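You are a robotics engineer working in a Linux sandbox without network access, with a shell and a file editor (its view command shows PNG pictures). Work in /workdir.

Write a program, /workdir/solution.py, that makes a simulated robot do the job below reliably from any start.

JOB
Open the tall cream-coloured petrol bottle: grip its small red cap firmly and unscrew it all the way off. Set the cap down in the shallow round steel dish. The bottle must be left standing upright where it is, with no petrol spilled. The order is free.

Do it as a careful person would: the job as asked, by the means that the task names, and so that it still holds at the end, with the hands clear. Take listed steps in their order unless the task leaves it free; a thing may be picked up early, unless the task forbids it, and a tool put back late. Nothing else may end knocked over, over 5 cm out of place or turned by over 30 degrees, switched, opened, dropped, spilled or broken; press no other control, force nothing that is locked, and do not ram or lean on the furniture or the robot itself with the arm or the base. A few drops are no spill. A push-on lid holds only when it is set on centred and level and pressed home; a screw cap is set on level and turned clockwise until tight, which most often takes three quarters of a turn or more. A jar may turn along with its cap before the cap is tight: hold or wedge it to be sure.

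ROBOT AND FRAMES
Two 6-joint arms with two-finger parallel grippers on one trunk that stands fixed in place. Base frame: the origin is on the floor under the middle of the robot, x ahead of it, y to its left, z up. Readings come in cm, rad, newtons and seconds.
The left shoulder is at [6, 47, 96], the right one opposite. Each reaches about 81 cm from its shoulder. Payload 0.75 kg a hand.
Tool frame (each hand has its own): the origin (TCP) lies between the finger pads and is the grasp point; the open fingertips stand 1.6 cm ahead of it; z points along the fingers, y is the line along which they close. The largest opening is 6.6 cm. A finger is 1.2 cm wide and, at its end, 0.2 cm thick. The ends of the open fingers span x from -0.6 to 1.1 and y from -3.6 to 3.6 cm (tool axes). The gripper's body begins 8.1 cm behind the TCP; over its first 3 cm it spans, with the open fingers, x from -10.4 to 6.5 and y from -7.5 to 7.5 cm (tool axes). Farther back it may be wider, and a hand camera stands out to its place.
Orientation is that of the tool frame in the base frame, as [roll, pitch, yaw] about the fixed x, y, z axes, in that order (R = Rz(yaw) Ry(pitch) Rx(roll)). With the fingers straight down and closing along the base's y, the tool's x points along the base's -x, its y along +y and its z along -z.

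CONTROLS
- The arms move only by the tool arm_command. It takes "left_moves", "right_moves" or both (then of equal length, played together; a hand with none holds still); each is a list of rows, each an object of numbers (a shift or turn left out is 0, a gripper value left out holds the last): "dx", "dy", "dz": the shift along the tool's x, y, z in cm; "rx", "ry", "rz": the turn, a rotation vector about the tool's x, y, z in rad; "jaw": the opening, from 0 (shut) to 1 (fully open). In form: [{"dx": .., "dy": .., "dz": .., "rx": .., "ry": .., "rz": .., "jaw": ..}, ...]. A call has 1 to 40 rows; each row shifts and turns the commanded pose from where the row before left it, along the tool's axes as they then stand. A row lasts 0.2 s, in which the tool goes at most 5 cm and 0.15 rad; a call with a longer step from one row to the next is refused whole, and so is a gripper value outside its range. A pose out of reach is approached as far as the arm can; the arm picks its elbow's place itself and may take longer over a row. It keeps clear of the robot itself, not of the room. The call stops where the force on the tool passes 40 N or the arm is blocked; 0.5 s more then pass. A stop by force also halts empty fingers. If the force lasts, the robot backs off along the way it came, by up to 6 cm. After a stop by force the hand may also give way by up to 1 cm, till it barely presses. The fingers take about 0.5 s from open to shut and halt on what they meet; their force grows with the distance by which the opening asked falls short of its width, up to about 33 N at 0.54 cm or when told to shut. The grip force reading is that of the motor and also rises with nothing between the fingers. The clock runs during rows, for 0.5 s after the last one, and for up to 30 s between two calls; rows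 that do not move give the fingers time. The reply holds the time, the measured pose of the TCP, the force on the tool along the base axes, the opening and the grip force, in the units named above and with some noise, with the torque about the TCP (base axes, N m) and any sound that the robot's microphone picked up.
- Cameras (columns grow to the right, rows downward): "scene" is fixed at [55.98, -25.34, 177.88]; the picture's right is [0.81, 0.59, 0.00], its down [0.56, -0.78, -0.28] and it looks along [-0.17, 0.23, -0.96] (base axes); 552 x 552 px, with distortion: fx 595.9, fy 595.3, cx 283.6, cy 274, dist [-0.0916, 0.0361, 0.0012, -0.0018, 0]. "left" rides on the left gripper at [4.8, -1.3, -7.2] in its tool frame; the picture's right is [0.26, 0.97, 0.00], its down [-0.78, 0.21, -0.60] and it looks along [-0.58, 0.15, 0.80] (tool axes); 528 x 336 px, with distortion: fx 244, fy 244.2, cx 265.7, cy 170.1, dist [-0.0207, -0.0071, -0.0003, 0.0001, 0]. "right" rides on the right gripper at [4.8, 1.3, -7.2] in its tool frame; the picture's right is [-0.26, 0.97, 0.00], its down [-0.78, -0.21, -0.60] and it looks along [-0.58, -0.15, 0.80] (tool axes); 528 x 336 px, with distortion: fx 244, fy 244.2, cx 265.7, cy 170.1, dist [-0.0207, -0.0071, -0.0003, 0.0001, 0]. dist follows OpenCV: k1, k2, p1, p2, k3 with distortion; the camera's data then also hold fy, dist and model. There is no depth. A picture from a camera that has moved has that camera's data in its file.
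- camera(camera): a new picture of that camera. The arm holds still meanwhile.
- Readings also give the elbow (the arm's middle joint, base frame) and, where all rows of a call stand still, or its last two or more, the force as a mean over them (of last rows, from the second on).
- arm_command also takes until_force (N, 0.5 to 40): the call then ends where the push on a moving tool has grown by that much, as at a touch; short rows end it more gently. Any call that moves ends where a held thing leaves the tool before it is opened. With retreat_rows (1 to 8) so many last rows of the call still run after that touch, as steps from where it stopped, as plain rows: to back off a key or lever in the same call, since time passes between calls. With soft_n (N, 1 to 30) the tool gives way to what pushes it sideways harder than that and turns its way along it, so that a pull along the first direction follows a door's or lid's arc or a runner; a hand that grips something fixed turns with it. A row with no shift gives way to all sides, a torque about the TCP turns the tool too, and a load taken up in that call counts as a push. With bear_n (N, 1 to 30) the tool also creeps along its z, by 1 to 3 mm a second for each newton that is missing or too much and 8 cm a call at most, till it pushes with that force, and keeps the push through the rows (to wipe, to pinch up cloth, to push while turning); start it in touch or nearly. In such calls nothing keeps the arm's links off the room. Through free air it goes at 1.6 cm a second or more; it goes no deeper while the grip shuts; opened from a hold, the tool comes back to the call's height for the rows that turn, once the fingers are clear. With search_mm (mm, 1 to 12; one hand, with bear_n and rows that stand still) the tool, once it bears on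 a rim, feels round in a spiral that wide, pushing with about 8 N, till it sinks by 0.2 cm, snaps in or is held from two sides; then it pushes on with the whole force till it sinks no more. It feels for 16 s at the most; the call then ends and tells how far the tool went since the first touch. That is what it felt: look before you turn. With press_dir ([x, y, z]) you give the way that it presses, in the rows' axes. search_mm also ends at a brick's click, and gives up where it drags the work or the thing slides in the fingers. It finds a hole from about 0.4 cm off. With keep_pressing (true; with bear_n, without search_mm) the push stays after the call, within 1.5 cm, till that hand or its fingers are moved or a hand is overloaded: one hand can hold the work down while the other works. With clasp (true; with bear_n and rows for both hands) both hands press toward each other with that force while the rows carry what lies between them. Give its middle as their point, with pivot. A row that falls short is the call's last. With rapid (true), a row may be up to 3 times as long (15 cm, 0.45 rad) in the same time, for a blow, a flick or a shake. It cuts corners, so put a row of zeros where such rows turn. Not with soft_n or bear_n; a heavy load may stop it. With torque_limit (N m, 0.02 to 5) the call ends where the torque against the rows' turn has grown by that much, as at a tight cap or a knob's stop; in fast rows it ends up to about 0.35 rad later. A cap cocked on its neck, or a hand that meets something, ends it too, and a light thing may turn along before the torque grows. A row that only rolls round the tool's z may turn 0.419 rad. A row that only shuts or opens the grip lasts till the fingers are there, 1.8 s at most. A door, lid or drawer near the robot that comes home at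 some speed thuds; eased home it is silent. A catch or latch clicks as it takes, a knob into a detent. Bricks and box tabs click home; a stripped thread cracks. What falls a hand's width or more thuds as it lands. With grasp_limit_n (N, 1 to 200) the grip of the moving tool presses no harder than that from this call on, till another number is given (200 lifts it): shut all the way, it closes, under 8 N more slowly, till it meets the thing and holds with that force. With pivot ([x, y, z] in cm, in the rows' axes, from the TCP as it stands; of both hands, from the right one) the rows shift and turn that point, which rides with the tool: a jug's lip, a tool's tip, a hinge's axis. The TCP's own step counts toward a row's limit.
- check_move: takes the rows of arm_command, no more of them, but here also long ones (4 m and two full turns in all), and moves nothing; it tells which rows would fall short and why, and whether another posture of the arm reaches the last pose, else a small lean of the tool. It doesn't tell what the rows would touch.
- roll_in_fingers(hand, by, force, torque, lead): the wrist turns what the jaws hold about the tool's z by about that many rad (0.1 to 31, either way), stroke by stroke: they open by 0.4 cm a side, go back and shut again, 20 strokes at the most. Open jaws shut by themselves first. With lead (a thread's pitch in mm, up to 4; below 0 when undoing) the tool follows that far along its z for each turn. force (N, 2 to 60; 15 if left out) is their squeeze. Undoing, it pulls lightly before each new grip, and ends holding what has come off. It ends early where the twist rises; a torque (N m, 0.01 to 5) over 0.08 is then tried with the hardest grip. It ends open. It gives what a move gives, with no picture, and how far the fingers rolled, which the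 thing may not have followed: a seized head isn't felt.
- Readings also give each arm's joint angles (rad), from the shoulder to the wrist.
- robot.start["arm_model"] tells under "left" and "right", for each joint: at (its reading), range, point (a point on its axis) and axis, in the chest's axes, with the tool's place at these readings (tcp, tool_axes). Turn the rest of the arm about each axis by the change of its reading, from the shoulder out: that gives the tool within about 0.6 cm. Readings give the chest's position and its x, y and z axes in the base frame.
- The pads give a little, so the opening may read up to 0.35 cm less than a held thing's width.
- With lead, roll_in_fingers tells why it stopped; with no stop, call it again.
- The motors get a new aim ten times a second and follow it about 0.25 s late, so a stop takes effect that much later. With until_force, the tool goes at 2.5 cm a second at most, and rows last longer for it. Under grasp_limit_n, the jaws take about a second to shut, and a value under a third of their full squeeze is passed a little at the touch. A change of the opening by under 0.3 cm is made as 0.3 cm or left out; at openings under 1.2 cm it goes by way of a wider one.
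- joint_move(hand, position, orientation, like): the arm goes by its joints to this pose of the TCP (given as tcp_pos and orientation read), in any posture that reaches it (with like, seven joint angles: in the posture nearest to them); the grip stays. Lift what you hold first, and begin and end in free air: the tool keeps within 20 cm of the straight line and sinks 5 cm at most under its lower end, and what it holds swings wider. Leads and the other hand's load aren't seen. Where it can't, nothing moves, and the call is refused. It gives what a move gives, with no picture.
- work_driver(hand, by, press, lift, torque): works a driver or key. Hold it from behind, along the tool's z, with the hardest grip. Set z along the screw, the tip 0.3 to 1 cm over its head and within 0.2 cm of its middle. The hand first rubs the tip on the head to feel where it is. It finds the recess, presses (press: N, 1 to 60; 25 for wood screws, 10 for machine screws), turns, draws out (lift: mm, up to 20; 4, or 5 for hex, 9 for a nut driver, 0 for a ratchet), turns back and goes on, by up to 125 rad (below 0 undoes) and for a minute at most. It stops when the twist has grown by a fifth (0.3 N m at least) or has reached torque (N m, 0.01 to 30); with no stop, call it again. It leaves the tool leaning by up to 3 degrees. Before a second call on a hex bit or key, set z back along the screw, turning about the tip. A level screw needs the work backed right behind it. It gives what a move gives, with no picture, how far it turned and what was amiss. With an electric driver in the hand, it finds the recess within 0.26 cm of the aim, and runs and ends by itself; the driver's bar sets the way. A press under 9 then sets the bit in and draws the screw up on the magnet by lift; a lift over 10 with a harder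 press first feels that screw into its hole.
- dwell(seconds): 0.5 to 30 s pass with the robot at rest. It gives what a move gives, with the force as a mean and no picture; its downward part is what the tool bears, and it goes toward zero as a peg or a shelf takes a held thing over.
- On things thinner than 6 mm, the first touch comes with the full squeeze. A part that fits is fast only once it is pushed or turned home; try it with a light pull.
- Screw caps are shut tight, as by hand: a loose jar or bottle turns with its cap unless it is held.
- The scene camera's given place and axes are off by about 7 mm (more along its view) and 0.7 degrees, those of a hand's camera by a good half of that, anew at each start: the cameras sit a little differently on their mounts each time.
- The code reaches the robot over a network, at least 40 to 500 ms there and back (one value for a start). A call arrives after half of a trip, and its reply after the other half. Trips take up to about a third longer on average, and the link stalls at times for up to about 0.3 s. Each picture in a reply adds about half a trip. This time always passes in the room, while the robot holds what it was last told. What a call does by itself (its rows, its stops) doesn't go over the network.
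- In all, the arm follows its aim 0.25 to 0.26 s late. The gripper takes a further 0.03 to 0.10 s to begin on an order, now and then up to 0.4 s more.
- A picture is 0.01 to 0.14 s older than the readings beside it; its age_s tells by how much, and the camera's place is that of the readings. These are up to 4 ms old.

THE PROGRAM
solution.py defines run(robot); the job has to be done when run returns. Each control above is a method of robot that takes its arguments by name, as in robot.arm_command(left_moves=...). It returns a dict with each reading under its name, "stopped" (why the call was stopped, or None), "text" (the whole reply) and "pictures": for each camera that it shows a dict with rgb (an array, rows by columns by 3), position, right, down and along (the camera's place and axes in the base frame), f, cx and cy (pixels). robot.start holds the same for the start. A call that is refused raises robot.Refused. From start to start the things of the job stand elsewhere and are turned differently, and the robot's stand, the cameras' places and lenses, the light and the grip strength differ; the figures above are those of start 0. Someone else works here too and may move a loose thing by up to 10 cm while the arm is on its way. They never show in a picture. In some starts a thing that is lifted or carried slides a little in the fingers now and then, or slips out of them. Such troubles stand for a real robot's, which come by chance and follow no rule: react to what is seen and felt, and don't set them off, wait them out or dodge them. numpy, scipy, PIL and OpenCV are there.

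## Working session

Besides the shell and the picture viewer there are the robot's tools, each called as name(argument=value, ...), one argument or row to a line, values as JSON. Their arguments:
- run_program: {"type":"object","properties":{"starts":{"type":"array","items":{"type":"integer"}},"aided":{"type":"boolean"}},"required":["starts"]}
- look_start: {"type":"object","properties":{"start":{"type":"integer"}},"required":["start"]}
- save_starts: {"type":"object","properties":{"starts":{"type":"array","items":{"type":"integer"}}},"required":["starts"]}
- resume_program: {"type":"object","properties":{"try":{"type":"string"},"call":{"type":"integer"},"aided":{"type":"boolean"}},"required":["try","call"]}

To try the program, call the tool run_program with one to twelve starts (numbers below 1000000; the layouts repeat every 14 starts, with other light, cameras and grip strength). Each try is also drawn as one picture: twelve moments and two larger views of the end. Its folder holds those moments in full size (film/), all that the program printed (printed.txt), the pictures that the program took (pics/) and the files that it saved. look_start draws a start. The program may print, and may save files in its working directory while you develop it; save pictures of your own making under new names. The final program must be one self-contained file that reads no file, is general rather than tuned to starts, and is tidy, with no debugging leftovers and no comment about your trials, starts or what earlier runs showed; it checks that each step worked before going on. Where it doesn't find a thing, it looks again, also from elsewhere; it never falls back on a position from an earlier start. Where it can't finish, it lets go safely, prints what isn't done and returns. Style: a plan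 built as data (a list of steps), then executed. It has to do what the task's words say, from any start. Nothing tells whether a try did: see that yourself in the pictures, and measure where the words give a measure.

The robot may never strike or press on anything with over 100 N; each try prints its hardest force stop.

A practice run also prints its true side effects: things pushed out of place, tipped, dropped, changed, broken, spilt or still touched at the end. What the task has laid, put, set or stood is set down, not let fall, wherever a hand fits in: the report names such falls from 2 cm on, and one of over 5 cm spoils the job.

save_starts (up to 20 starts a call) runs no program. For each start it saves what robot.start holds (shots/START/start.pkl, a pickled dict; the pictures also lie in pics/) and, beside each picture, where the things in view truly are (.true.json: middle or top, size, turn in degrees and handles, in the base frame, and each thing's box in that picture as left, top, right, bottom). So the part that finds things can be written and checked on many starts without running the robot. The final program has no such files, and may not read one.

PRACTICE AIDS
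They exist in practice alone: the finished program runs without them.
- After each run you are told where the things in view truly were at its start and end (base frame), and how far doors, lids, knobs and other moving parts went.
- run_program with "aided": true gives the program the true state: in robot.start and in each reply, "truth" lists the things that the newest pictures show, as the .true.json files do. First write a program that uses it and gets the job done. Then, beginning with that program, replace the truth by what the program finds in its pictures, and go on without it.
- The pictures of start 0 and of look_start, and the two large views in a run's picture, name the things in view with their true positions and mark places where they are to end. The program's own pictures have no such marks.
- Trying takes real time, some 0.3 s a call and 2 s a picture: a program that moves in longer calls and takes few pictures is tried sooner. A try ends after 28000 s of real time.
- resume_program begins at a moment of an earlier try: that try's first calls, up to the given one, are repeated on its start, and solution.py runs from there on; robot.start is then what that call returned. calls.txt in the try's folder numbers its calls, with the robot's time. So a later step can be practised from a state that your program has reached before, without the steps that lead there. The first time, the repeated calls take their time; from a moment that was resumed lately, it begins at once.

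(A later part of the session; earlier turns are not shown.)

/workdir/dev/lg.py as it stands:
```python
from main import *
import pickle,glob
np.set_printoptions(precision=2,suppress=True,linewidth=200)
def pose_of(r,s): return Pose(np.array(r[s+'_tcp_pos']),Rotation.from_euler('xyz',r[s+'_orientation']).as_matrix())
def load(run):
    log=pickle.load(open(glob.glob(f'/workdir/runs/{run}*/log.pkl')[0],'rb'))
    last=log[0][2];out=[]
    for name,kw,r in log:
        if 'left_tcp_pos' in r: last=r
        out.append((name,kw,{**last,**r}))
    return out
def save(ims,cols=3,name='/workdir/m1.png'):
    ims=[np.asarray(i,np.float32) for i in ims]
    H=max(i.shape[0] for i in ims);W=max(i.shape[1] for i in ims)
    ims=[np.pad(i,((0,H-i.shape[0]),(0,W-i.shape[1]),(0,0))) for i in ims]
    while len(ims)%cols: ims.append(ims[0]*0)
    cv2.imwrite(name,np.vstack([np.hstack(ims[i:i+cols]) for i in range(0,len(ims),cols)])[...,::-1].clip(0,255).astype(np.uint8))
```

run_program(
  starts=[1,2,3,4,5,6,7,8,9,10,11,12],
  aided=true,
)

```text
start 1: the program ran to its end; ended at 152 s after 92 calls; force stops 0; side effects: none; picture: runs/008_start1/film.png
truly, at the start (base frame, cm): petrol bottle middle [44.2, -2.9, 90.4], turned -13.0 degrees; lid middle [44.2, -2.9, 102.3], turned -13.0 degrees; screw dish middle [40.9, -25.0, 80.1], turned 109.0 degrees
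truly, at the end (base frame, cm): petrol bottle middle [44.3, -2.9, 90.4], turned -11.0 degrees; lid middle [42.2, -24.3, 80.2], turned -138.0 degrees; screw dish middle [40.9, -25.0, 80.1], turned 109.0 degrees
: ([44.5, -3.0, 90.5], -11.0, 1), 'lid': ([44.7, -3.0, 102.6], -167.0, 1)}
  cap right (array([ 45.13,  -4.19, 102.16]), array([0.5 , 0.13, 0.24]), array([1.42, 0.93, 6.28]))
      #63 t=103.2 r n=3 p=[45.17, -4.17, 102.7] F=9 gap=3.18 
      #64 t=108.9 r n=25 p=[45.53, -3.54, 104.42] F=19 gap=3.18 
      #65 t=110.7 r n=6 p=[45.59, -3.47, 105.33] F=17 gap=3.18 
      #66 pic right {'pet': ([44.5, -3.0, 90.4], -11.0, 1), 'lid': ([44.8, -3.0, 103.6], -99.0, 2)}
  turned 272.00000000000006 bare 0.5075660330753141 1.4000000000000001 rise [-0.01  0.12  1.29] 3.18
lift the cap away
      #67 t=112.7 r n=6 p=[46.06, -3.24, 106.63] F=22 gap=3.18 
      #68 t=115.3 r n=10 p=[45.1, -11.18, 107.89] F=19 gap=3.18 
set the cap down in the dish
  place [ 41.25 -25.75  79.8 ] [31.07 70.  ]
      #69 t=119.4 r n=16 p=[41.72, -25.65, 92.04] F=16 gap=3.18 
      #70 pic right {'lid': ([41.3, -25.6, 91.4], -151.0, 33)}
  dish hand [ 42.25 -24.25  78.3 ] 0.2982972264289856
      #71 t=121.3 r n=4 p=[43.11, -23.92, 86.89] F=7 gap=3.18 
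      #72 pic right {'lid': ([42.5, -23.8, 86.1], -148.0, 32)}
  dish low (array([ 41.5 , -24.75,  78.3 ]), 0.24907535314559937)
      #73 t=123.8 r n=8 p=[43.22, -23.77, 82.2] F=8 gap=3.18 
      #74 t=124.8 r n=2 p=[43.2, -23.79, 81.83] F=8 gap=3.18 
      #75 t=125.8 r n=2 p=[43.29, -23.76, 81.83] F=16 gap=3.18 
      #76 t=126.9 r n=2 p=[43.38, -23.7, 81.81] F=20 gap=3.18 
      #77 t=128.0 r n=2 p=[43.43, -23.67, 81.8] F=27 gap=3.18 
      #78 t=129.2 r n=3 p=[43.69, -23.59, 82.09] F=14 gap=3.18 
  touch [1.18 0.5  1.96]
      #79 pic right {'lid': ([43.0, -23.4, 81.2], -147.0, 32)}
      #80 t=130.9 r n=3 p=[43.69, -23.59, 82.09] F=14 gap=5.46 
      #81 pic right {'lid': ([42.2, -24.3, 80.2], -138.0, 0)}
      #82 t=133.5 r n=9 p=[43.46, -23.79, 87.6] F=10 gap=5.46 
      #83 pic right 
      #84 t=135.5 r n=6 p=[43.62, -23.73, 93.53] F=10 gap=5.46 
      #85 pic right 
let go of the bottle
      #86 t=136.7 l n=2 p=[43.26, -3.77, 98.27] F=9 gap=4.79 
      #87 t=138.2 l n=3 p=[43.28, -3.79, 97.99] F=2 gap=6.58 
      #88 t=139.8 l n=5 p=[43.32, -3.04, 98.08] F=23 gap=6.58 
      #89 t=142.2 l n=9 p=[43.46, 8.0, 102.63] F=20 gap=6.58 
      #90 t=148.2 l n=27 p=[30.22, 47.35, 115.11] F=9 gap=6.58 
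finish
      #91 t=151.9 r n=15 p=[30.74, -47.07, 115.41] F=8 gap=5.46 
      #92 pic scene {'pet': ([44.3, -2.9, 90.4], -11.0, 0)}
  end (array([ 42.4, -25.4,  79.3]), 0.9358308911323547) (array([ 41.25, -25.75,  78.3 ]), 0.7031197547912598)

start 2: the program ran to its end; ended at 236 s after 186 calls; force stops 1, the hardest at 40 N; side effects: petrol bottle is still touched; petrol bottle/cap is still touched; picture: runs/008_start2/film.png
truly, at the start (base frame, cm): petrol bottle middle [36.0, 21.6, 90.4], turned 153.0 degrees; lid middle [36.0, 21.6, 102.3], turned 153.0 degrees; screw dish middle [51.2, -1.5, 80.1], turned 12.0 degrees
truly, at the end (base frame, cm): petrol bottle middle [35.5, 20.7, 90.6], turned 156.0 degrees; lid middle [34.8, 19.6, 104.5], turned 76.0 degrees; screw dish middle [51.2, -1.5, 80.1], turned 12.0 degrees
 F=28 gap=3.15 
      #167 t=212.2 r n=6 p=[36.14, 22.13, 103.63] F=35 gap=3.15 
      #168 pic right {'pet': ([36.3, 21.7, 90.4], 155.0, 1), 'lid': ([36.4, 21.9, 102.7], 49.0, 1)}
  turned 240.00000000000009 bare 0.5543020625553173 0.68 rise [0.2  0.25 0.28] 3.15
      #169 t=213.9 r n=4 p=[36.3, 22.26, 103.6] F=22 gap=3.12 
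      #170 t=215.8 r n=3 p=[36.31, 22.23, 103.63] F=10 gap=5.64 
      #171 pic right {'pet': ([36.1, 21.6, 90.4], 155.0, 0), 'lid': ([36.1, 21.6, 102.6], 49.0, 0)}
  cap right (array([ 35.97,  21.96, 102.91]), array([ 0.78,  0.3 , -0.07]), array([1.5 , 0.95, 5.34]))
      #172 t=218.2 r n=7 p=[35.72, 22.28, 102.56] F=27 gap=5.64 
      #173 pic right 
  cap right (array([ 35.34,  22.09, 103.02]), array([-0.29,  0.2 , -0.52]), array([1.53, 0.94, 5.88]))
      #174 t=220.2 r n=4 p=[35.42, 22.36, 102.11] F=18 gap=5.64 
      #175 pic right 
  cap right (array([ 35.29,  22.07, 103.04]), array([-0.75, -0.07, -0.63]), array([1.53, 0.91, 5.99]))
      #176 t=222.2 r n=4 p=[35.23, 22.17, 101.65] F=16 gap=5.64 
      #177 pic right 
  cap right (array([ 35.33,  22.11, 103.07]), array([-1.31, -0.15, -0.54]), array([1.51, 0.98, 6.16]))
      #178 t=224.6 r n=5 p=[35.19, 22.19, 104.17] F=10 gap=5.64 
      #179 pic right 
  cap right (array([ 35.48,  22.1 , 103.11]), array([ 0.95, -0.27,  0.5 ]), array([1.48, 0.98, 6.59]))
      #180 t=226.3 r n=3 p=[35.27, 22.16, 103.16] F=36 gap=5.64 
      #181 t=227.7 r n=3 p=[35.34, 22.12, 103.05] F=16 gap=3.09 
      #182 t=230.6 r n=11 p=[36.07, 22.16, 102.95] F=28 gap=3.09 
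      #183 t=232.4 r n=6 p=[36.13, 22.21, 103.79] F=34 gap=3.09 
      #184 pic right {'pet': ([36.2, 21.7, 90.4], 155.0, 1), 'lid': ([36.4, 21.9, 103.6], 75.0, 3)}
  turned 264.00000000000006 bare 0.5690954966070262 1.52 rise [0.17 0.29 0.43] 3.09
lift the cap away
      #185 t=234.4 r n=6 p=[36.45, 22.51, 103.9] F=24 gap=3.09 
      #186 t=236.1 r n=10 p=[34.62, 19.74, 104.53] F=21 gap=3.09 stopped in row 6 (right hand): the force on the tool passed its limit at 40 N (the readings are from after the stop); the commanded pose is now the measured one stops so far: 1, the hardest at 40 N stopped in row 6 (right hand): the force on the tool passed its limit at 40 N (the readings are from after the stop); the commanded pose is now the measured one
NOT DONE the right arm stopped: stopped in row 6 (right hand): the force on the tool passed its limit at 40 N (the readings are from after the stop); the commanded pose is now the measured one

start 3: the program ran to its end; ended at 172 s after 102 calls; force stops 0; side effects: none; picture: runs/008_start3/film.png
truly, at the start (base frame, cm): petrol bottle middle [41.4, 3.7, 90.4], turned -102.0 degrees; lid middle [41.4, 3.7, 102.3], turned -102.0 degrees; screw dish middle [39.2, -13.0, 80.1], turned 0.0 degrees
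truly, at the end (base frame, cm): petrol bottle middle [41.4, 3.6, 90.4], turned -102.0 degrees; lid middle [39.7, -13.8, 80.2], turned 129.0 degrees; screw dish middle [39.2, -13.0, 80.1], turned 0.0 degrees
102.69]), array([0.42, 0.3 , 0.61]), array([1.49, 0.8 , 5.48]))
      #70 t=117.6 r n=3 p=[41.82, 3.4, 103.05] F=22 gap=5.6 
      #71 pic right 
  cap right (array([ 41.74,   3.3 , 102.73]), array([ 0.32, -0.06,  0.09]), array([1.48, 0.84, 5.77]))
      #72 t=119.7 r n=3 p=[41.87, 3.35, 103.08] F=8 gap=3.18 
      #73 t=125.3 r n=25 p=[41.03, 3.36, 102.98] F=18 gap=3.16 
      #74 t=127.1 r n=6 p=[41.1, 3.4, 104.05] F=19 gap=3.16 
      #75 pic right {'lid': ([41.2, 3.3, 104.2], -132.0, 1)}
  turned 340.0 bare 0.5682241456122251 1.8 rise [-0.15 -0.23  1.39] 3.16
lift the cap away
      #76 t=129.1 r n=6 p=[41.26, 3.75, 105.1] F=25 gap=3.16 
      #77 t=131.7 r n=10 p=[41.42, -4.3, 106.68] F=21 gap=3.16 
set the cap down in the dish
  place [ 39.5 -13.   79.8] [ 5.41 70.  ]
      #78 t=138.3 r n=29 p=[39.37, -13.4, 92.95] F=12 gap=3.0 
      #79 pic right {'lid': ([38.8, -13.1, 93.2], 138.0, 42)}
  dish hand [ 41.25 -14.5   78.3 ] 0.2531491816043854
      #80 t=140.4 r n=5 p=[41.68, -14.32, 87.13] F=7 gap=3.0 
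      #81 pic right {'lid': ([41.3, -14.2, 87.5], 155.0, 41)}
  dish low (array([ 41. , -13.5,  78.3]), 0.1311674267053604)
      #82 t=143.0 r n=9 p=[41.89, -14.06, 81.97] F=8 gap=3.0 
      #83 t=144.0 r n=2 p=[41.86, -14.08, 81.69] F=7 gap=3.0 
      #84 t=145.0 r n=2 p=[41.83, -14.14, 81.35] F=7 gap=3.0 
      #85 t=146.0 r n=2 p=[41.88, -14.11, 81.25] F=10 gap=3.0 
      #86 t=147.0 r n=2 p=[41.95, -14.06, 81.24] F=13 gap=3.0 
      #87 t=148.0 r n=2 p=[42.05, -13.98, 81.23] F=19 gap=3.0 
      #88 t=149.2 r n=3 p=[41.83, -14.05, 81.34] F=12 gap=3.0 
  touch [0.3  0.33 1.22]
      #89 pic right {'lid': ([41.5, -13.9, 81.7], 155.0, 42)}
      #90 t=150.8 r n=3 p=[41.83, -14.07, 81.33] F=10 gap=5.5 
      #91 pic right {'lid': ([39.7, -13.8, 80.2], 129.0, 0)}
      #92 t=153.3 r n=9 p=[41.71, -14.37, 86.81] F=9 gap=5.5 
      #93 pic right 
      #94 t=155.3 r n=6 p=[41.77, -14.34, 92.75] F=10 gap=5.5 
      #95 pic right 
let go of the bottle
      #96 t=156.4 l n=2 p=[41.71, 3.88, 98.82] F=3 gap=4.62 
      #97 t=157.8 l n=3 p=[41.69, 3.84, 98.54] F=4 gap=6.6 
      #98 t=159.5 l n=5 p=[41.88, 4.76, 98.98] F=17 gap=6.6 
      #99 t=161.9 l n=9 p=[42.0, 15.76, 103.24] F=16 gap=6.6 
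      #100 t=167.5 l n=25 p=[30.52, 47.14, 115.2] F=8 gap=6.6 
finish
      #101 t=171.7 r n=18 p=[30.38, -47.25, 115.55] F=10 gap=5.5 
      #102 pic scene 
  end (array([ 40. , -13.8,  79.3]), 0.8985586166381836) (array([ 39.75, -13.  ,  78.3 ]), 0.6463850736618042)

start 4: the program ran to its end; ended at 191 s after 104 calls; force stops 0; side effects: none; picture: runs/008_start4/film.png
truly, at the start (base frame, cm): petrol bottle middle [37.2, 8.0, 90.4], turned -85.0 degrees; lid middle [37.2, 8.0, 102.3], turned -85.0 degrees; screw dish middle [40.7, -13.2, 80.1], turned -158.0 degrees
truly, at the end (base frame, cm): petrol bottle middle [36.6, 8.1, 90.4], turned -85.0 degrees; lid middle [40.1, -17.0, 80.2], turned 150.0 degrees; screw dish middle [40.7, -13.2, 80.1], turned -158.0 degrees
1.75  78.3 ] 0.25920093059539795
      #74 t=135.3 r n=17 p=[30.75, -47.5, 115.49] F=8 gap=3.18 
      #75 pic scene {'lid': ([30.2, -47.5, 115.3], 101.0, 57)}
  dish scene [ 40.   -15.25  78.3 ] 0.6941829323768616
  place [ 40.   -15.25  79.8 ] [43.04 70.  ]
      #76 t=140.1 r n=17 p=[40.25, -15.61, 93.37] F=7 gap=3.16 
      #77 pic right {'lid': ([40.2, -16.6, 92.4], 148.0, 36)}
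  dish hand [ 41.75 -11.5   78.3 ] 0.26943063735961914
      #78 t=144.6 r n=17 p=[30.82, -47.39, 115.47] F=8 gap=3.16 
      #79 pic scene {'lid': ([30.1, -47.4, 115.1], 103.0, 58)}
  dish scene [ 40.   -15.25  78.3 ] 0.693299412727356
  place [ 40.   -15.25  79.8 ] [43.04 70.  ]
      #80 t=149.2 r n=17 p=[40.45, -15.41, 93.31] F=7 gap=3.16 
      #81 pic right {'lid': ([40.4, -16.4, 92.4], 148.0, 36)}
  dish hand [ 41.75 -11.5   78.3 ] 0.25934070348739624
      #82 t=153.8 r n=17 p=[30.58, -47.33, 115.48] F=6 gap=3.16 
      #83 pic scene {'lid': ([29.8, -47.4, 115.1], 103.0, 58)}
  dish scene [ 40.   -15.25  78.3 ] 0.6924153566360474
      #84 t=158.8 r n=18 p=[40.68, -15.17, 86.77] F=6 gap=3.16 
      #85 pic right {'lid': ([40.7, -16.2, 85.8], 148.0, 36)}
  dish low (array([ 41. , -12. ,  78.3]), 0.17755669355392456)
      #86 t=161.4 r n=8 p=[40.73, -15.16, 82.2] F=7 gap=3.16 
      #87 t=162.6 r n=2 p=[40.75, -15.11, 81.96] F=10 gap=3.16 
      #88 t=163.7 r n=2 p=[40.78, -15.08, 81.95] F=13 gap=3.16 
      #89 t=164.8 r n=2 p=[40.84, -15.04, 81.95] F=19 gap=3.16 
      #90 t=166.1 r n=3 p=[40.71, -15.26, 81.97] F=8 gap=3.16 
  touch [ 0.49 -0.22  1.85]
      #91 pic right {'lid': ([40.7, -16.3, 81.0], 148.0, 37)}
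      #92 t=167.9 r n=3 p=[40.74, -15.29, 81.97] F=2 gap=5.47 
      #93 pic right {'lid': ([40.1, -17.0, 80.2], 150.0, 0)}
      #94 t=170.8 r n=9 p=[40.73, -15.53, 87.61] F=8 gap=5.47 
      #95 pic right 
      #96 t=173.0 r n=6 p=[40.83, -15.45, 93.66] F=9 gap=5.47 
      #97 pic right 
let go of the bottle
      #98 t=174.4 l n=2 p=[38.32, 8.68, 99.54] F=2 gap=4.34 
      #99 t=175.9 l n=3 p=[38.37, 8.64, 99.36] F=6 gap=6.59 
      #100 t=177.6 l n=5 p=[38.35, 9.56, 100.23] F=15 gap=6.59 
      #101 t=180.2 l n=9 p=[38.62, 20.81, 104.42] F=16 gap=6.59 
      #102 t=185.9 l n=25 p=[30.24, 46.94, 115.3] F=8 gap=6.59 
finish
      #103 t=190.4 r n=19 p=[30.47, -47.59, 115.49] F=7 gap=5.47 
      #104 pic scene {'pet': ([36.6, 8.1, 90.4], -85.0, 0)}
  end (array([ 39.2, -19.2,  79.3]), 0.7242599725723267) (array([ 40.  , -15.25,  78.3 ]), 0.7008034586906433)

start 5: the program ran to its end; ended at 38 s after 26 calls; force stops 0; side effects: petrol bottle is still touched; picture: runs/008_start5/film.png
truly, at the start (base frame, cm): petrol bottle middle [46.3, 12.5, 90.4], turned -28.0 degrees; lid middle [46.3, 12.5, 102.3], turned -28.0 degrees; screw dish middle [42.9, -13.4, 80.1], turned 122.0 degrees
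truly, at the end (base frame, cm): petrol bottle middle [46.2, 12.5, 90.4], turned -28.0 degrees; lid middle [46.2, 12.5, 102.4], turned -28.0 degrees; screw dish middle [42.9, -13.4, 80.1], turned 122.0 degrees
clear the view
      #1 t=2.8 l n=11 p=[30.49, 47.03, 115.64] F=10 gap=6.61 
      #2 pic left {'pet': ([46.3, 12.5, 90.4], -28.0, 0), 'lid': ([46.3, 12.5, 102.3], -28.0, 0), 'scr': ([42.9, -13.4, 80.1], 122.0, 0)}
      #3 t=6.6 r n=14 p=[30.38, -47.01, 115.46] F=10 gap=6.61 
      #4 pic right 
find the bottle and the dish
      #5 pic scene 
scene [ 47.2  12.8 102.3] 0.34310829639434814 [ 44.   -13.25  78.3 ] 0.7582752108573914
hold the bottle
      #6 t=12.8 l n=24 p=[47.08, 25.96, 105.68] F=7 gap=6.61 
      #7 pic left 
  cap left (array([ 47.27,  12.31, 102.  ]), array([-5.63, -0.13, 12.96]), array([1.3 , 0.69, 5.47]))
      #8 t=15.4 l n=9 p=[47.15, 21.3, 100.08] F=9 gap=6.61 
      #9 pic left 
  cap left (array([ 46.96,  12.62, 101.98]), array([0.61, 0.21, 8.86]), array([1.2 , 0.94, 6.84]))
      #10 t=17.5 l n=5 p=[46.7, 17.66, 99.95] F=14 gap=6.61 
      #11 pic left 
  cap left (array([ 46.78,  12.7 , 102.02]), array([ 1.32, -0.08,  5.21]), array([1.2 , 0.91, 6.88]))
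      #12 t=19.4 l n=4 p=[46.53, 15.27, 99.71] F=17 gap=6.61 
      #13 t=20.4 l n=2 p=[46.78, 15.15, 99.46] F=16 gap=6.61 
      #14 pic left 
  cap left (array([ 46.65,  12.62, 102.02]), array([2.16, 0.14, 2.87]), array([1.2 , 0.94, 6.84]))
      #15 t=22.3 l n=4 p=[46.46, 12.79, 99.36] F=15 gap=6.61 
      #16 t=23.3 l n=2 p=[46.62, 12.58, 99.18] F=17 gap=6.61 
      #17 pic left 
  cap left (array([ 46.5 ,  12.6 , 102.05]), array([2.84, 0.13, 0.39]), array([1.2 , 0.88, 6.14]))
      #18 t=24.8 l n=2 p=[46.7, 12.53, 98.62] F=8 gap=6.61 
      #19 t=25.7 l n=2 p=[46.5, 12.61, 97.9] F=6 gap=6.61 
      #20 t=27.1 l n=3 p=[46.51, 12.64, 97.95] F=6 gap=4.93 
  hold gap 4.93
unscrew the cap
      #21 t=32.3 r n=23 p=[41.25, 4.77, 107.0] F=18 gap=6.61 
      #22 pic right {'pet': ([46.2, 12.5, 90.4], -28.0, 0), 'lid': ([46.2, 12.5, 102.4], -28.0, 0)}
  cap right (array([ 45.46,  13.5 , 102.06]), array([ 0.34,  1.41, 10.79]), array([1.19, 0.82, 6.03]))
  stroke [25.   30.91 82.91] 72.22669148009888
      #23 t=35.8 r n=13 p=[44.63, 8.99, 104.77] F=25 gap=6.61 
      #24 pic right 
  cap right (array([ 45.48,  13.32, 101.4 ]), array([ 1.19, -0.34,  5.42]), array([1.19, 0.84, 5.75]))
      #25 t=38.2 r n=7 p=[45.6, 13.1, 101.99] F=31 gap=6.61 
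      #26 pic right 
  cap right None
NOT DONE the right camera does not see the cap

start 6: the program ran to its end; ended at 56 s after 32 calls; force stops 1, the hardest at 40 N; side effects: petrol bottle is still touched; petrol bottle/cap is still touched; picture: runs/008_start6/film.png
truly, at the start (base frame, cm): petrol bottle middle [45.1, 10.8, 90.4], turned -123.0 degrees; lid middle [45.1, 10.8, 102.3], turned -123.0 degrees; screw dish middle [40.5, -31.0, 80.1], turned -72.0 degrees
truly, at the end (base frame, cm): petrol bottle middle [45.1, 10.8, 90.4], turned -123.0 degrees; lid middle [45.2, 10.8, 102.4], turned -56.0 degrees; screw dish middle [40.5, -31.0, 80.1], turned -72.0 degrees; knitted cap middle [86.0, 9.8, 89.6]
0 t=18.5 l n=5 p=[44.19, 15.39, 99.63] F=14 gap=6.59 
      #11 pic left 
  cap left (array([ 44.41,  10.22, 101.7 ]), array([ 1.3 , -0.21,  5.42]), array([1.2, 1. , 8. ]))
      #12 t=20.4 l n=4 p=[44.17, 12.82, 99.44] F=15 gap=6.59 
      #13 t=21.4 l n=2 p=[44.44, 12.66, 99.02] F=14 gap=6.59 
      #14 pic left 
  cap left (array([ 44.4 ,  10.21, 101.8 ]), array([2.4 , 0.05, 2.82]), array([1.2 , 0.99, 6.7 ]))
      #15 t=23.3 l n=4 p=[44.13, 10.28, 99.19] F=16 gap=6.59 
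      #16 t=24.3 l n=2 p=[44.41, 10.16, 98.86] F=14 gap=6.59 
      #17 pic left 
  cap left (array([ 44.39,  10.22, 101.89]), array([3.01, 0.04, 0.37]), array([1.2 , 0.89, 6.03]))
      #18 t=26.2 l n=2 p=[44.44, 10.15, 98.32] F=5 gap=6.59 
      #19 t=27.2 l n=2 p=[44.37, 10.16, 97.89] F=8 gap=6.59 
      #20 t=28.6 l n=3 p=[44.39, 10.2, 97.89] F=5 gap=4.88 
  hold gap 4.88
unscrew the cap
      #21 t=34.9 r n=28 p=[39.48, 2.7, 107.78] F=18 gap=6.59 
      #22 pic right {'lid': ([45.1, 10.8, 102.4], -123.0, 0)}
  cap right (array([ 45.14,  11.38, 102.04]), array([-0.3 ,  0.13, 11.84]), array([1.2 , 0.82, 7.12]))
  stroke [25.   22.15 90.15] 70.28058872012808
      #23 t=38.9 r n=15 p=[45.01, 6.71, 104.74] F=26 gap=6.59 
      #24 pic right 
  cap right (array([ 44.9 ,  11.09, 101.88]), array([0.73, 0.08, 5.18]), array([1.2 , 0.91, 8.31]))
      #25 t=41.2 r n=6 p=[44.7, 10.9, 102.52] F=30 gap=6.59 
      #26 t=42.2 r n=2 p=[44.97, 11.1, 102.3] F=30 gap=6.59 
      #27 pic right 
  cap right (array([ 44.9 ,  11.19, 101.97]), array([0.26, 0.07, 0.22]), array([1.21, 0.97, 6.57]))
      #28 t=46.5 r n=16 p=[44.89, 11.04, 102.55] F=30 gap=6.59 
      #29 pic right 
  cap right (array([ 44.97,  11.17, 102.32]), array([0.16, 0.09, 0.21]), array([1.21, 0.99, 6.6 ]))
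      #30 t=48.3 r n=3 p=[44.81, 11.07, 102.57] F=23 gap=3.11 
      #31 t=53.9 r n=25 p=[44.89, 11.08, 102.24] F=26 gap=3.11 
      #32 t=55.8 r n=6 p=[44.94, 11.13, 102.23] F=20 gap=3.07 stopped in row 6 (right hand): the force on the tool passed its limit at 40 N (the readings are from after the stop); the commanded pose is now the measured one stops so far: 1, the hardest at 40 N stopped in row 6 (right hand): the force on the tool passed its limit at 40 N (the readings are from after the stop); the commanded pose is now the measured one
NOT DONE the right arm stopped: stopped in row 6 (right hand): the force on the tool passed its limit at 40 N (the readings are from after the stop); the commanded pose is now the measured one

start 7: the program ran to its end; ended at 13 s after 7 calls; force stops 0; side effects: none; picture: runs/008_start7/film.png
truly, at the start (base frame, cm): petrol bottle middle [49.1, 9.7, 90.4], turned 137.0 degrees; lid middle [49.1, 9.7, 102.3], turned 137.0 degrees; screw dish middle [50.8, -24.5, 80.1], turned 105.0 degrees
truly, at the end (base frame, cm): petrol bottle middle [49.1, 9.7, 90.4], turned 137.0 degrees; lid middle [49.1, 9.7, 102.3], turned 137.0 degrees; screw dish middle [50.8, -24.5, 80.1], turned 105.0 degrees; knitted cap middle [86.0, 4.8, 89.6]
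truly, parts that move: toolbox hasp turns from 186 (shut) to 0 (open) degrees: -0 at the start, -0 to -0 on the way, -0 at the end
clear the view
      #1 t=2.8 l n=11 p=[30.24, 47.31, 115.68] F=10 gap=6.59 
      #2 pic left {'pet': ([49.1, 9.7, 90.4], 137.0, 0), 'lid': ([49.1, 9.7, 102.3], 137.0, 0), 'scr': ([50.8, -24.5, 80.1], 105.0, 0)}
      #3 t=6.7 r n=13 p=[30.04, -47.28, 115.4] F=7 gap=6.59 
      #4 pic right 
find the bottle and the dish
      #5 pic scene 
scene [ 49.2   9.8 102.3] 1.057786226272583 [ 51.  -24.5  78.3] 0.7347197532653809
hold the bottle
      #6 t=13.1 l n=24 p=[49.17, 22.96, 105.69] F=4 gap=6.59 
      #7 pic left 
  cap left None
NOT DONE the left camera does not see the cap

start 8: the program ran to its end; ended at 152 s after 95 calls; force stops 0; side effects: none; picture: runs/008_start8/film.png
truly, at the start (base frame, cm): petrol bottle middle [51.2, -3.0, 90.4], turned -57.0 degrees; lid middle [51.2, -3.0, 102.3], turned -58.0 degrees; screw dish middle [49.7, -30.5, 80.1], turned 110.0 degrees
truly, at the end (base frame, cm): petrol bottle middle [50.6, -2.7, 90.4], turned -55.0 degrees; lid middle [50.9, -30.4, 80.2], turned -171.0 degrees; screw dish middle [49.7, -30.5, 80.1], turned 110.0 degrees
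[51.3, -3.12, 103.02] F=22 gap=5.55 
      #65 pic right 
  cap right (array([ 51.15,  -3.18, 102.61]), array([ 0.43, -0.03,  0.11]), array([1.42, 0.89, 4.98]))
      #66 t=105.4 r n=3 p=[51.27, -3.07, 103.01] F=13 gap=3.12 
      #67 t=111.0 r n=25 p=[51.4, -3.4, 103.66] F=21 gap=3.12 
      #68 t=112.8 r n=6 p=[51.56, -3.53, 105.16] F=23 gap=3.12 
      #69 pic right {'pet': ([51.0, -3.1, 90.5], -57.0, 2), 'lid': ([51.4, -3.6, 104.2], -136.0, 3)}
  turned 272.00000000000006 bare 0.5137192545290202 1.84 rise [-0.11 -0.19  1.62] 3.12
lift the cap away
      #70 t=114.7 r n=6 p=[51.87, -3.24, 105.64] F=24 gap=3.12 
      #71 t=117.3 r n=10 p=[50.6, -11.1, 106.93] F=21 gap=3.12 
set the cap down in the dish
  place [ 50.75 -29.5   79.8 ] [21.35 70.  ]
      #72 t=121.2 r n=15 p=[50.91, -29.63, 91.38] F=18 gap=3.1 
      #73 pic right {'pet': ([51.0, -3.0, 90.5], -57.0, 2), 'lid': ([50.5, -29.9, 91.0], 159.0, 36)}
  dish hand [ 51.5 -29.5  78.3] 0.28298643231391907
      #74 t=123.0 r n=4 p=[52.05, -29.31, 86.73] F=7 gap=3.12 
      #75 pic right {'lid': ([51.6, -29.5, 86.3], 160.0, 34)}
  dish low (array([ 48.25, -30.25,  78.3 ]), 0.18859629333019257)
      #76 t=125.4 r n=8 p=[52.14, -29.44, 82.09] F=7 gap=3.1 
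      #77 t=126.4 r n=2 p=[52.15, -29.44, 81.71] F=7 gap=3.1 
      #78 t=127.4 r n=2 p=[52.2, -29.45, 81.41] F=10 gap=3.1 
      #79 t=128.4 r n=2 p=[52.32, -29.39, 81.43] F=11 gap=3.1 
      #80 t=129.4 r n=2 p=[52.42, -29.37, 81.42] F=14 gap=3.1 
      #81 t=130.4 r n=2 p=[52.4, -29.45, 81.6] F=15 gap=3.1 
  touch [ 0.61 -0.06  1.47]
      #82 pic right {'lid': ([52.0, -29.6, 81.2], 160.0, 34)}
      #83 t=132.0 r n=3 p=[52.45, -29.46, 81.62] F=15 gap=5.5 
      #84 pic right {'lid': ([50.9, -30.4, 80.2], -171.0, 0)}
      #85 t=134.5 r n=9 p=[52.12, -29.59, 86.71] F=10 gap=5.5 
      #86 pic right 
      #87 t=136.5 r n=6 p=[52.3, -29.51, 92.75] F=9 gap=5.5 
      #88 pic right 
let go of the bottle
      #89 t=137.7 l n=2 p=[52.38, -1.98, 99.33] F=17 gap=4.88 
      #90 t=139.1 l n=3 p=[52.36, -2.0, 98.85] F=11 gap=6.6 
      #91 t=140.7 l n=5 p=[52.39, -1.26, 98.79] F=24 gap=6.58 
      #92 t=143.1 l n=9 p=[52.53, 9.79, 103.26] F=20 gap=6.58 
      #93 t=148.7 l n=25 p=[30.17, 47.19, 115.66] F=14 gap=6.58 
finish
      #94 t=152.3 r n=15 p=[30.62, -47.39, 115.48] F=7 gap=5.5 
      #95 pic scene {'pet': ([50.6, -2.7, 90.4], -55.0, 0)}
  end (array([ 52. , -29.8,  79.3]), 0.7443647384643555) (array([ 50.75, -29.5 ,  78.3 ]), 0.7103941440582275)

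start 9: the program ran to its end; ended at 91 s after 57 calls; force stops 1, the hardest at 40 N; side effects: petrol bottle is still touched; petrol bottle/cap is still touched; picture: runs/008_start9/film.png
truly, at the start (base frame, cm): petrol bottle middle [32.0, 18.2, 90.4], turned 102.0 degrees; lid middle [32.0, 18.2, 102.3], turned 102.0 degrees; screw dish middle [42.3, -14.8, 80.1], turned 121.0 degrees
truly, at the end (base frame, cm): petrol bottle middle [31.9, 18.1, 90.4], turned 101.0 degrees; lid middle [31.9, 18.2, 102.6], turned -65.0 degrees; screw dish middle [42.3, -14.8, 80.1], turned 121.0 degrees
0.44 rise [-0.2  -0.03 -0.3 ] 3.04
      #39 t=59.1 r n=4 p=[31.73, 18.18, 102.84] F=27 gap=3.04 
      #40 t=60.5 r n=3 p=[31.8, 18.13, 102.75] F=7 gap=5.63 
      #41 pic right {'pet': ([31.9, 18.1, 90.4], 102.0, 1), 'lid': ([31.8, 18.3, 102.5], 166.0, 1)}
  cap right (array([ 31.8 ,  18.1 , 102.78]), array([-0.02,  0.  , -0.04]), array([1.29, 0.95, 6.62]))
      #42 t=64.6 r n=16 p=[32.92, 17.36, 103.49] F=29 gap=5.63 
      #43 pic right {'pet': ([31.8, 18.1, 90.4], 102.0, 1), 'lid': ([31.8, 18.2, 102.5], 166.0, 1)}
  cap right (array([ 32.74,  17.56, 102.84]), array([0.61, 0.27, 0.24]), array([1.28, 0.98, 6.55]))
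      #44 t=65.9 r n=2 p=[32.7, 17.5, 103.3] F=30 gap=5.63 
      #45 pic right 
  cap right (array([ 32.74,  17.57, 102.86]), array([0.37, 0.03, 0.26]), array([1.28, 0.98, 6.34]))
      #46 t=67.6 r n=3 p=[32.66, 17.54, 103.33] F=13 gap=3.15 
      #47 t=73.1 r n=25 p=[31.7, 17.96, 103.35] F=32 gap=3.15 
      #48 t=74.9 r n=6 p=[31.75, 17.96, 103.34] F=37 gap=3.15 
      #49 pic right {'pet': ([31.8, 18.1, 90.4], 102.0, 0), 'lid': ([31.8, 18.2, 102.5], -129.0, 1)}
  turned 136.0 bare 0.37378700608028714 0.48 rise [-0.06 -0.14  0.11] 3.15
      #50 t=76.4 r n=4 p=[31.85, 18.07, 103.33] F=26 gap=3.15 
      #51 t=77.7 r n=3 p=[31.93, 18.01, 103.07] F=16 gap=5.57 
      #52 pic right {'pet': ([31.9, 18.1, 90.4], 102.0, 1), 'lid': ([31.9, 18.2, 102.5], -130.0, 1)}
  cap right (array([ 31.81,  18.05, 102.84]), array([0.18, 0.1 , 0.16]), array([1.36, 0.98, 6.61]))
      #53 t=81.9 r n=16 p=[32.84, 17.33, 103.54] F=29 gap=5.57 
      #54 pic right {'pet': ([31.8, 18.1, 90.4], 101.0, 0), 'lid': ([31.8, 18.1, 102.5], -130.0, 0)}
  cap right (array([ 32.74,  17.49, 102.9 ]), array([0.58, 0.19, 0.28]), array([1.35, 0.99, 6.75]))
      #55 t=83.6 r n=3 p=[32.7, 17.4, 103.54] F=26 gap=3.1 
      #56 t=89.2 r n=25 p=[31.69, 17.89, 103.58] F=29 gap=3.1 
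      #57 t=91.2 r n=6 p=[31.83, 17.97, 103.56] F=15 gap=3.1 stopped in row 6 (right hand): the force on the tool passed its limit at 40 N (the readings are from after the stop); the commanded pose is now the measured one stops so far: 1, the hardest at 40 N stopped in row 6 (right hand): the force on the tool passed its limit at 40 N (the readings are from after the stop); the commanded pose is now the measured one
NOT DONE the right arm stopped: stopped in row 6 (right hand): the force on the tool passed its limit at 40 N (the readings are from after the stop); the commanded pose is now the measured one

start 10: the program ran to its end; ended at 191 s after 114 calls; force stops 0; side effects: none; picture: runs/008_start10/film.png
truly, at the start (base frame, cm): petrol bottle middle [50.9, 9.5, 90.4], turned -54.0 degrees; lid middle [50.9, 9.5, 102.3], turned -54.0 degrees; screw dish middle [55.6, -16.1, 80.1], turned 36.0 degrees
truly, at the end (base frame, cm): petrol bottle middle [50.9, 9.4, 90.4], turned -52.0 degrees; lid middle [54.9, -16.7, 80.2], turned -103.0 degrees; screw dish middle [55.6, -16.1, 80.1], turned 36.0 degrees
 gap=5.57 
      #82 pic right 
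  cap right (array([ 50.56,   9.84, 102.6 ]), array([0.46, 0.13, 0.08]), array([1.49, 0.98, 6.67]))
      #83 t=138.5 r n=3 p=[50.66, 9.81, 103.0] F=27 gap=3.05 
      #84 t=143.2 r n=20 p=[50.76, 9.57, 103.09] F=28 gap=3.01 
      #85 t=145.1 r n=6 p=[50.76, 9.64, 105.01] F=31 gap=3.01 
      #86 pic right {'lid': ([50.8, 9.1, 104.8], -87.0, 2)}
  turned 312.00000000000006 bare 0.5846136150671774 2.72 rise [-0.14  0.07  2.12] 3.01
lift the cap away
      #87 t=147.3 r n=6 p=[50.8, 10.18, 104.35] F=30 gap=3.01 
      #88 t=150.0 r n=10 p=[49.19, 2.34, 106.08] F=25 gap=3.01 
set the cap down in the dish
  place [ 54.5  -16.75  79.8 ] [31.95 70.  ]
      #89 t=154.1 r n=16 p=[54.34, -16.38, 93.43] F=4 gap=3.01 
      #90 pic right {'lid': ([54.0, -16.8, 93.4], -127.0, 45)}
  dish hand [ 56.75 -15.75  78.3 ] 0.33130893111228943
      #91 t=156.2 r n=4 p=[56.39, -15.47, 86.81] F=20 gap=3.01 
      #92 pic right {'lid': ([56.0, -15.9, 86.8], -127.0, 46)}
  dish low (array([ 56.25, -16.  ,  78.3 ]), 0.20120233297348022)
      #93 t=158.8 r n=8 p=[56.84, -15.26, 82.47] F=7 gap=3.01 
      #94 t=159.9 r n=2 p=[56.86, -15.25, 82.1] F=6 gap=3.01 
      #95 t=161.0 r n=2 p=[56.9, -15.25, 81.75] F=6 gap=3.01 
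      #96 t=162.1 r n=2 p=[56.92, -15.23, 81.31] F=6 gap=3.01 
      #97 t=163.2 r n=2 p=[56.96, -15.22, 81.27] F=14 gap=3.01 
      #98 t=164.3 r n=2 p=[57.03, -15.17, 81.29] F=13 gap=3.01 
      #99 t=165.4 r n=2 p=[57.03, -15.17, 81.28] F=17 gap=3.01 
      #100 t=166.7 r n=3 p=[56.69, -15.14, 81.53] F=19 gap=3.01 
  touch [-0.32  0.45  1.41]
      #101 pic right {'lid': ([56.3, -15.5, 81.5], -128.0, 46)}
      #102 t=168.5 r n=3 p=[56.7, -15.16, 81.53] F=16 gap=5.51 
      #103 pic right {'lid': ([54.9, -16.7, 80.2], -103.0, 0)}
      #104 t=171.3 r n=9 p=[56.24, -15.37, 85.9] F=9 gap=5.51 
      #105 pic right 
      #106 t=173.5 r n=6 p=[56.45, -15.23, 92.11] F=9 gap=5.51 
      #107 pic right 
let go of the bottle
      #108 t=174.8 l n=2 p=[51.23, 9.71, 98.71] F=3 gap=5.04 
      #109 t=176.3 l n=3 p=[51.22, 9.7, 98.62] F=1 gap=6.6 
      #110 t=178.0 l n=5 p=[51.44, 10.5, 98.49] F=22 gap=6.6 
      #111 t=180.5 l n=9 p=[51.77, 21.41, 102.75] F=20 gap=6.6 
      #112 t=186.0 l n=24 p=[30.28, 47.08, 115.27] F=10 gap=6.6 
finish
      #113 t=190.5 r n=19 p=[30.06, -46.94, 116.13] F=15 gap=5.51 
      #114 pic scene 
  end (array([ 53.8, -17.4,  79.3]), 0.9307553768157959) (array([ 54.5 , -16.75,  78.3 ]), 0.7236690521240234)

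start 11: the program ran to its end; ended at 21 s after 17 calls; force stops 0; side effects: none; picture: runs/008_start11/film.png
truly, at the start (base frame, cm): petrol bottle middle [44.9, 15.4, 90.4], turned -80.0 degrees; lid middle [44.9, 15.4, 102.3], turned -80.0 degrees; screw dish middle [36.1, -11.5, 80.1], turned 7.0 degrees
truly, at the end (base frame, cm): petrol bottle middle [44.9, 15.4, 90.4], turned -80.0 degrees; lid middle [44.9, 15.4, 102.3], turned -80.0 degrees; screw dish middle [36.1, -11.5, 80.1], turned 7.0 degrees; knitted cap middle [86.0, -0.2, 89.6]
clear the view
      #1 t=2.8 l n=11 p=[30.39, 46.98, 115.73] F=16 gap=6.59 
      #2 pic left {'pet': ([44.9, 15.4, 90.4], -80.0, 0), 'lid': ([44.9, 15.4, 102.3], -80.0, 0), 'scr': ([36.1, -11.5, 80.1], 7.0, 0)}
      #3 t=4.4 r n=2 p=[30.01, -47.04, 115.77] F=8 gap=6.59 
      #4 pic right 
find the bottle and the dish
      #5 pic scene 
scene [ 44.   14.6 102.3] 0.8815855979919434 [ 35.5  -11.75  78.3 ] 0.7192699313163757
hold the bottle
      #6 t=10.3 l n=23 p=[43.91, 27.55, 105.85] F=5 gap=6.59 
      #7 pic left 
  cap left (array([ 47.  ,  17.02, 104.99]), array([-2.44, -3.18, 10.26]), array([1.26, 0.82, 5.26]))
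      #8 t=12.5 l n=6 p=[46.77, 26.15, 102.89] F=15 gap=6.59 
      #9 pic left 
  cap left (array([ 47.21,  17.24, 104.99]), array([ 0.77, -0.49,  9.12]), array([1.27, 0.72, 5.83]))
      #10 t=14.4 l n=5 p=[47.12, 22.21, 102.77] F=16 gap=6.59 
      #11 pic left 
  cap left (array([ 47.13,  17.27, 104.65]), array([ 1.15, -0.04,  5.16]), array([1.22, 0.6 , 4.7 ]))
      #12 t=16.5 l n=4 p=[46.88, 19.84, 102.24] F=16 gap=6.59 
      #13 t=17.5 l n=2 p=[47.14, 19.76, 102.09] F=16 gap=6.59 
      #14 pic left 
  cap left (array([ 47.13,  17.28, 104.4 ]), array([1.92, 0.01, 2.8 ]), array([1.17, 0.61, 4.72]))
      #15 t=19.6 l n=4 p=[46.92, 17.41, 101.76] F=16 gap=6.59 
      #16 t=20.6 l n=2 p=[47.17, 17.29, 101.51] F=16 gap=6.59 
      #17 pic left 
  cap left None
NOT DONE the left camera does not see the cap

start 12: the program ran to its end; ended at 91 s after 51 calls; force stops 1, the hardest at 40 N; side effects: petrol bottle is still touched; petrol bottle/cap is still touched; picture: runs/008_start12/film.png
truly, at the start (base frame, cm): petrol bottle middle [46.8, 13.7, 90.4], turned 37.0 degrees; lid middle [46.8, 13.7, 102.3], turned 37.0 degrees; screw dish middle [42.7, -7.6, 80.1], turned -131.0 degrees
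truly, at the end (base frame, cm): petrol bottle middle [46.7, 13.8, 90.4], turned 38.0 degrees; lid middle [46.7, 13.8, 102.5], turned 174.0 degrees; screw dish middle [42.7, -7.6, 80.1], turned -131.0 degrees; knitted cap middle [86.0, 9.8, 89.6]
      #33 t=57.4 r n=6 p=[46.58, 13.78, 102.69] F=38 gap=3.13 
      #34 pic right {'pet': ([46.6, 13.7, 90.4], 37.0, 1), 'lid': ([46.5, 13.6, 102.4], 82.0, 0)}
  turned 44.00000000000001 bare 0.2957679617857799 0.4 rise [-0.15 -0.02  0.12] 3.13
      #35 t=59.3 r n=4 p=[46.76, 13.97, 102.63] F=29 gap=3.13 
      #36 t=61.7 r n=3 p=[46.73, 14.0, 102.68] F=11 gap=5.64 
      #37 pic right {'pet': ([46.7, 13.8, 90.4], 37.0, 0), 'lid': ([46.7, 13.8, 102.4], 84.0, 0)}
  cap right (array([ 46.74,  13.9 , 102.18]), array([ 0.49, -0.03,  0.13]), array([1.26, 0.99, 6.12]))
      #38 t=65.3 r n=11 p=[46.52, 13.79, 102.63] F=33 gap=5.64 
      #39 pic right {'pet': ([46.7, 13.7, 90.4], 37.0, 0), 'lid': ([46.6, 13.7, 102.4], 84.0, 0)}
  cap right (array([ 46.49,  13.89, 102.09]), array([0.47, 0.09, 0.26]), array([1.26, 0.99, 6.66]))
      #40 t=67.7 r n=3 p=[46.44, 13.85, 102.61] F=15 gap=3.16 
      #41 t=71.9 r n=17 p=[46.65, 13.78, 102.75] F=32 gap=3.16 
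      #42 t=73.8 r n=6 p=[46.69, 13.84, 102.77] F=32 gap=3.16 
      #43 pic right {'lid': ([46.6, 13.8, 102.5], 129.0, 0)}
  turned 88.00000000000001 bare 0.3456382698093535 0.48 rise [-0.05 -0.06  0.14] 3.16
      #44 t=75.7 r n=4 p=[46.78, 13.93, 102.75] F=30 gap=3.16 
      #45 t=78.1 r n=3 p=[46.74, 13.94, 102.79] F=8 gap=5.56 
      #46 pic right {'pet': ([46.7, 13.8, 90.4], 37.0, 0), 'lid': ([46.7, 13.8, 102.5], 128.0, 0)}
  cap right (array([ 46.75,  13.87, 102.24]), array([ 0.53, -0.03,  0.17]), array([1.3 , 0.99, 6.15]))
      #47 t=81.8 r n=11 p=[46.33, 13.62, 102.7] F=32 gap=5.56 
      #48 pic right {'pet': ([46.6, 13.7, 90.4], 37.0, 0), 'lid': ([46.6, 13.7, 102.5], 128.0, 0)}
  cap right (array([ 46.48,  13.88, 102.13]), array([0.41, 0.13, 0.49]), array([1.3 , 0.97, 6.7 ]))
      #49 t=84.2 r n=3 p=[46.31, 13.73, 102.77] F=5 gap=3.19 
      #50 t=88.5 r n=17 p=[46.69, 13.62, 102.88] F=21 gap=3.19 
      #51 t=90.5 r n=6 p=[46.73, 13.71, 102.92] F=20 gap=3.19 stopped in row 6 (right hand): the force on the tool passed its limit at 40 N (the readings are from after the stop); the commanded pose is now the measured one stops so far: 1, the hardest at 40 N stopped in row 6 (right hand): the force on the tool passed its limit at 40 N (the readings are from after the stop); the commanded pose is now the measured one
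NOT DONE the right arm stopped: stopped in row 6 (right hand): the force on the tool passed its limit at 40 N (the readings are from after the stop); the commanded pose is now the measured one
```

```bash
cd /workdir/dev && cat > t11.py <<'E'
from lg import *
ims=[]
for run,ns,side in (('008_start5',(22,24,26),'right'),('008_start7',(7,),'left'),('008_start11',(7,9,11,14,17),'left')):
    log=load(run+'/..'*0) if 0 else load(run)
    for n in ns: ims.append(log[n][2]['pictures'][side]['rgb'])
save(ims)
E
sed -i 's#runs/{run}\*/log.pkl#runs/{run}/log.pkl#' lg.py; python3 t11.py
```

```text
(no output)
```

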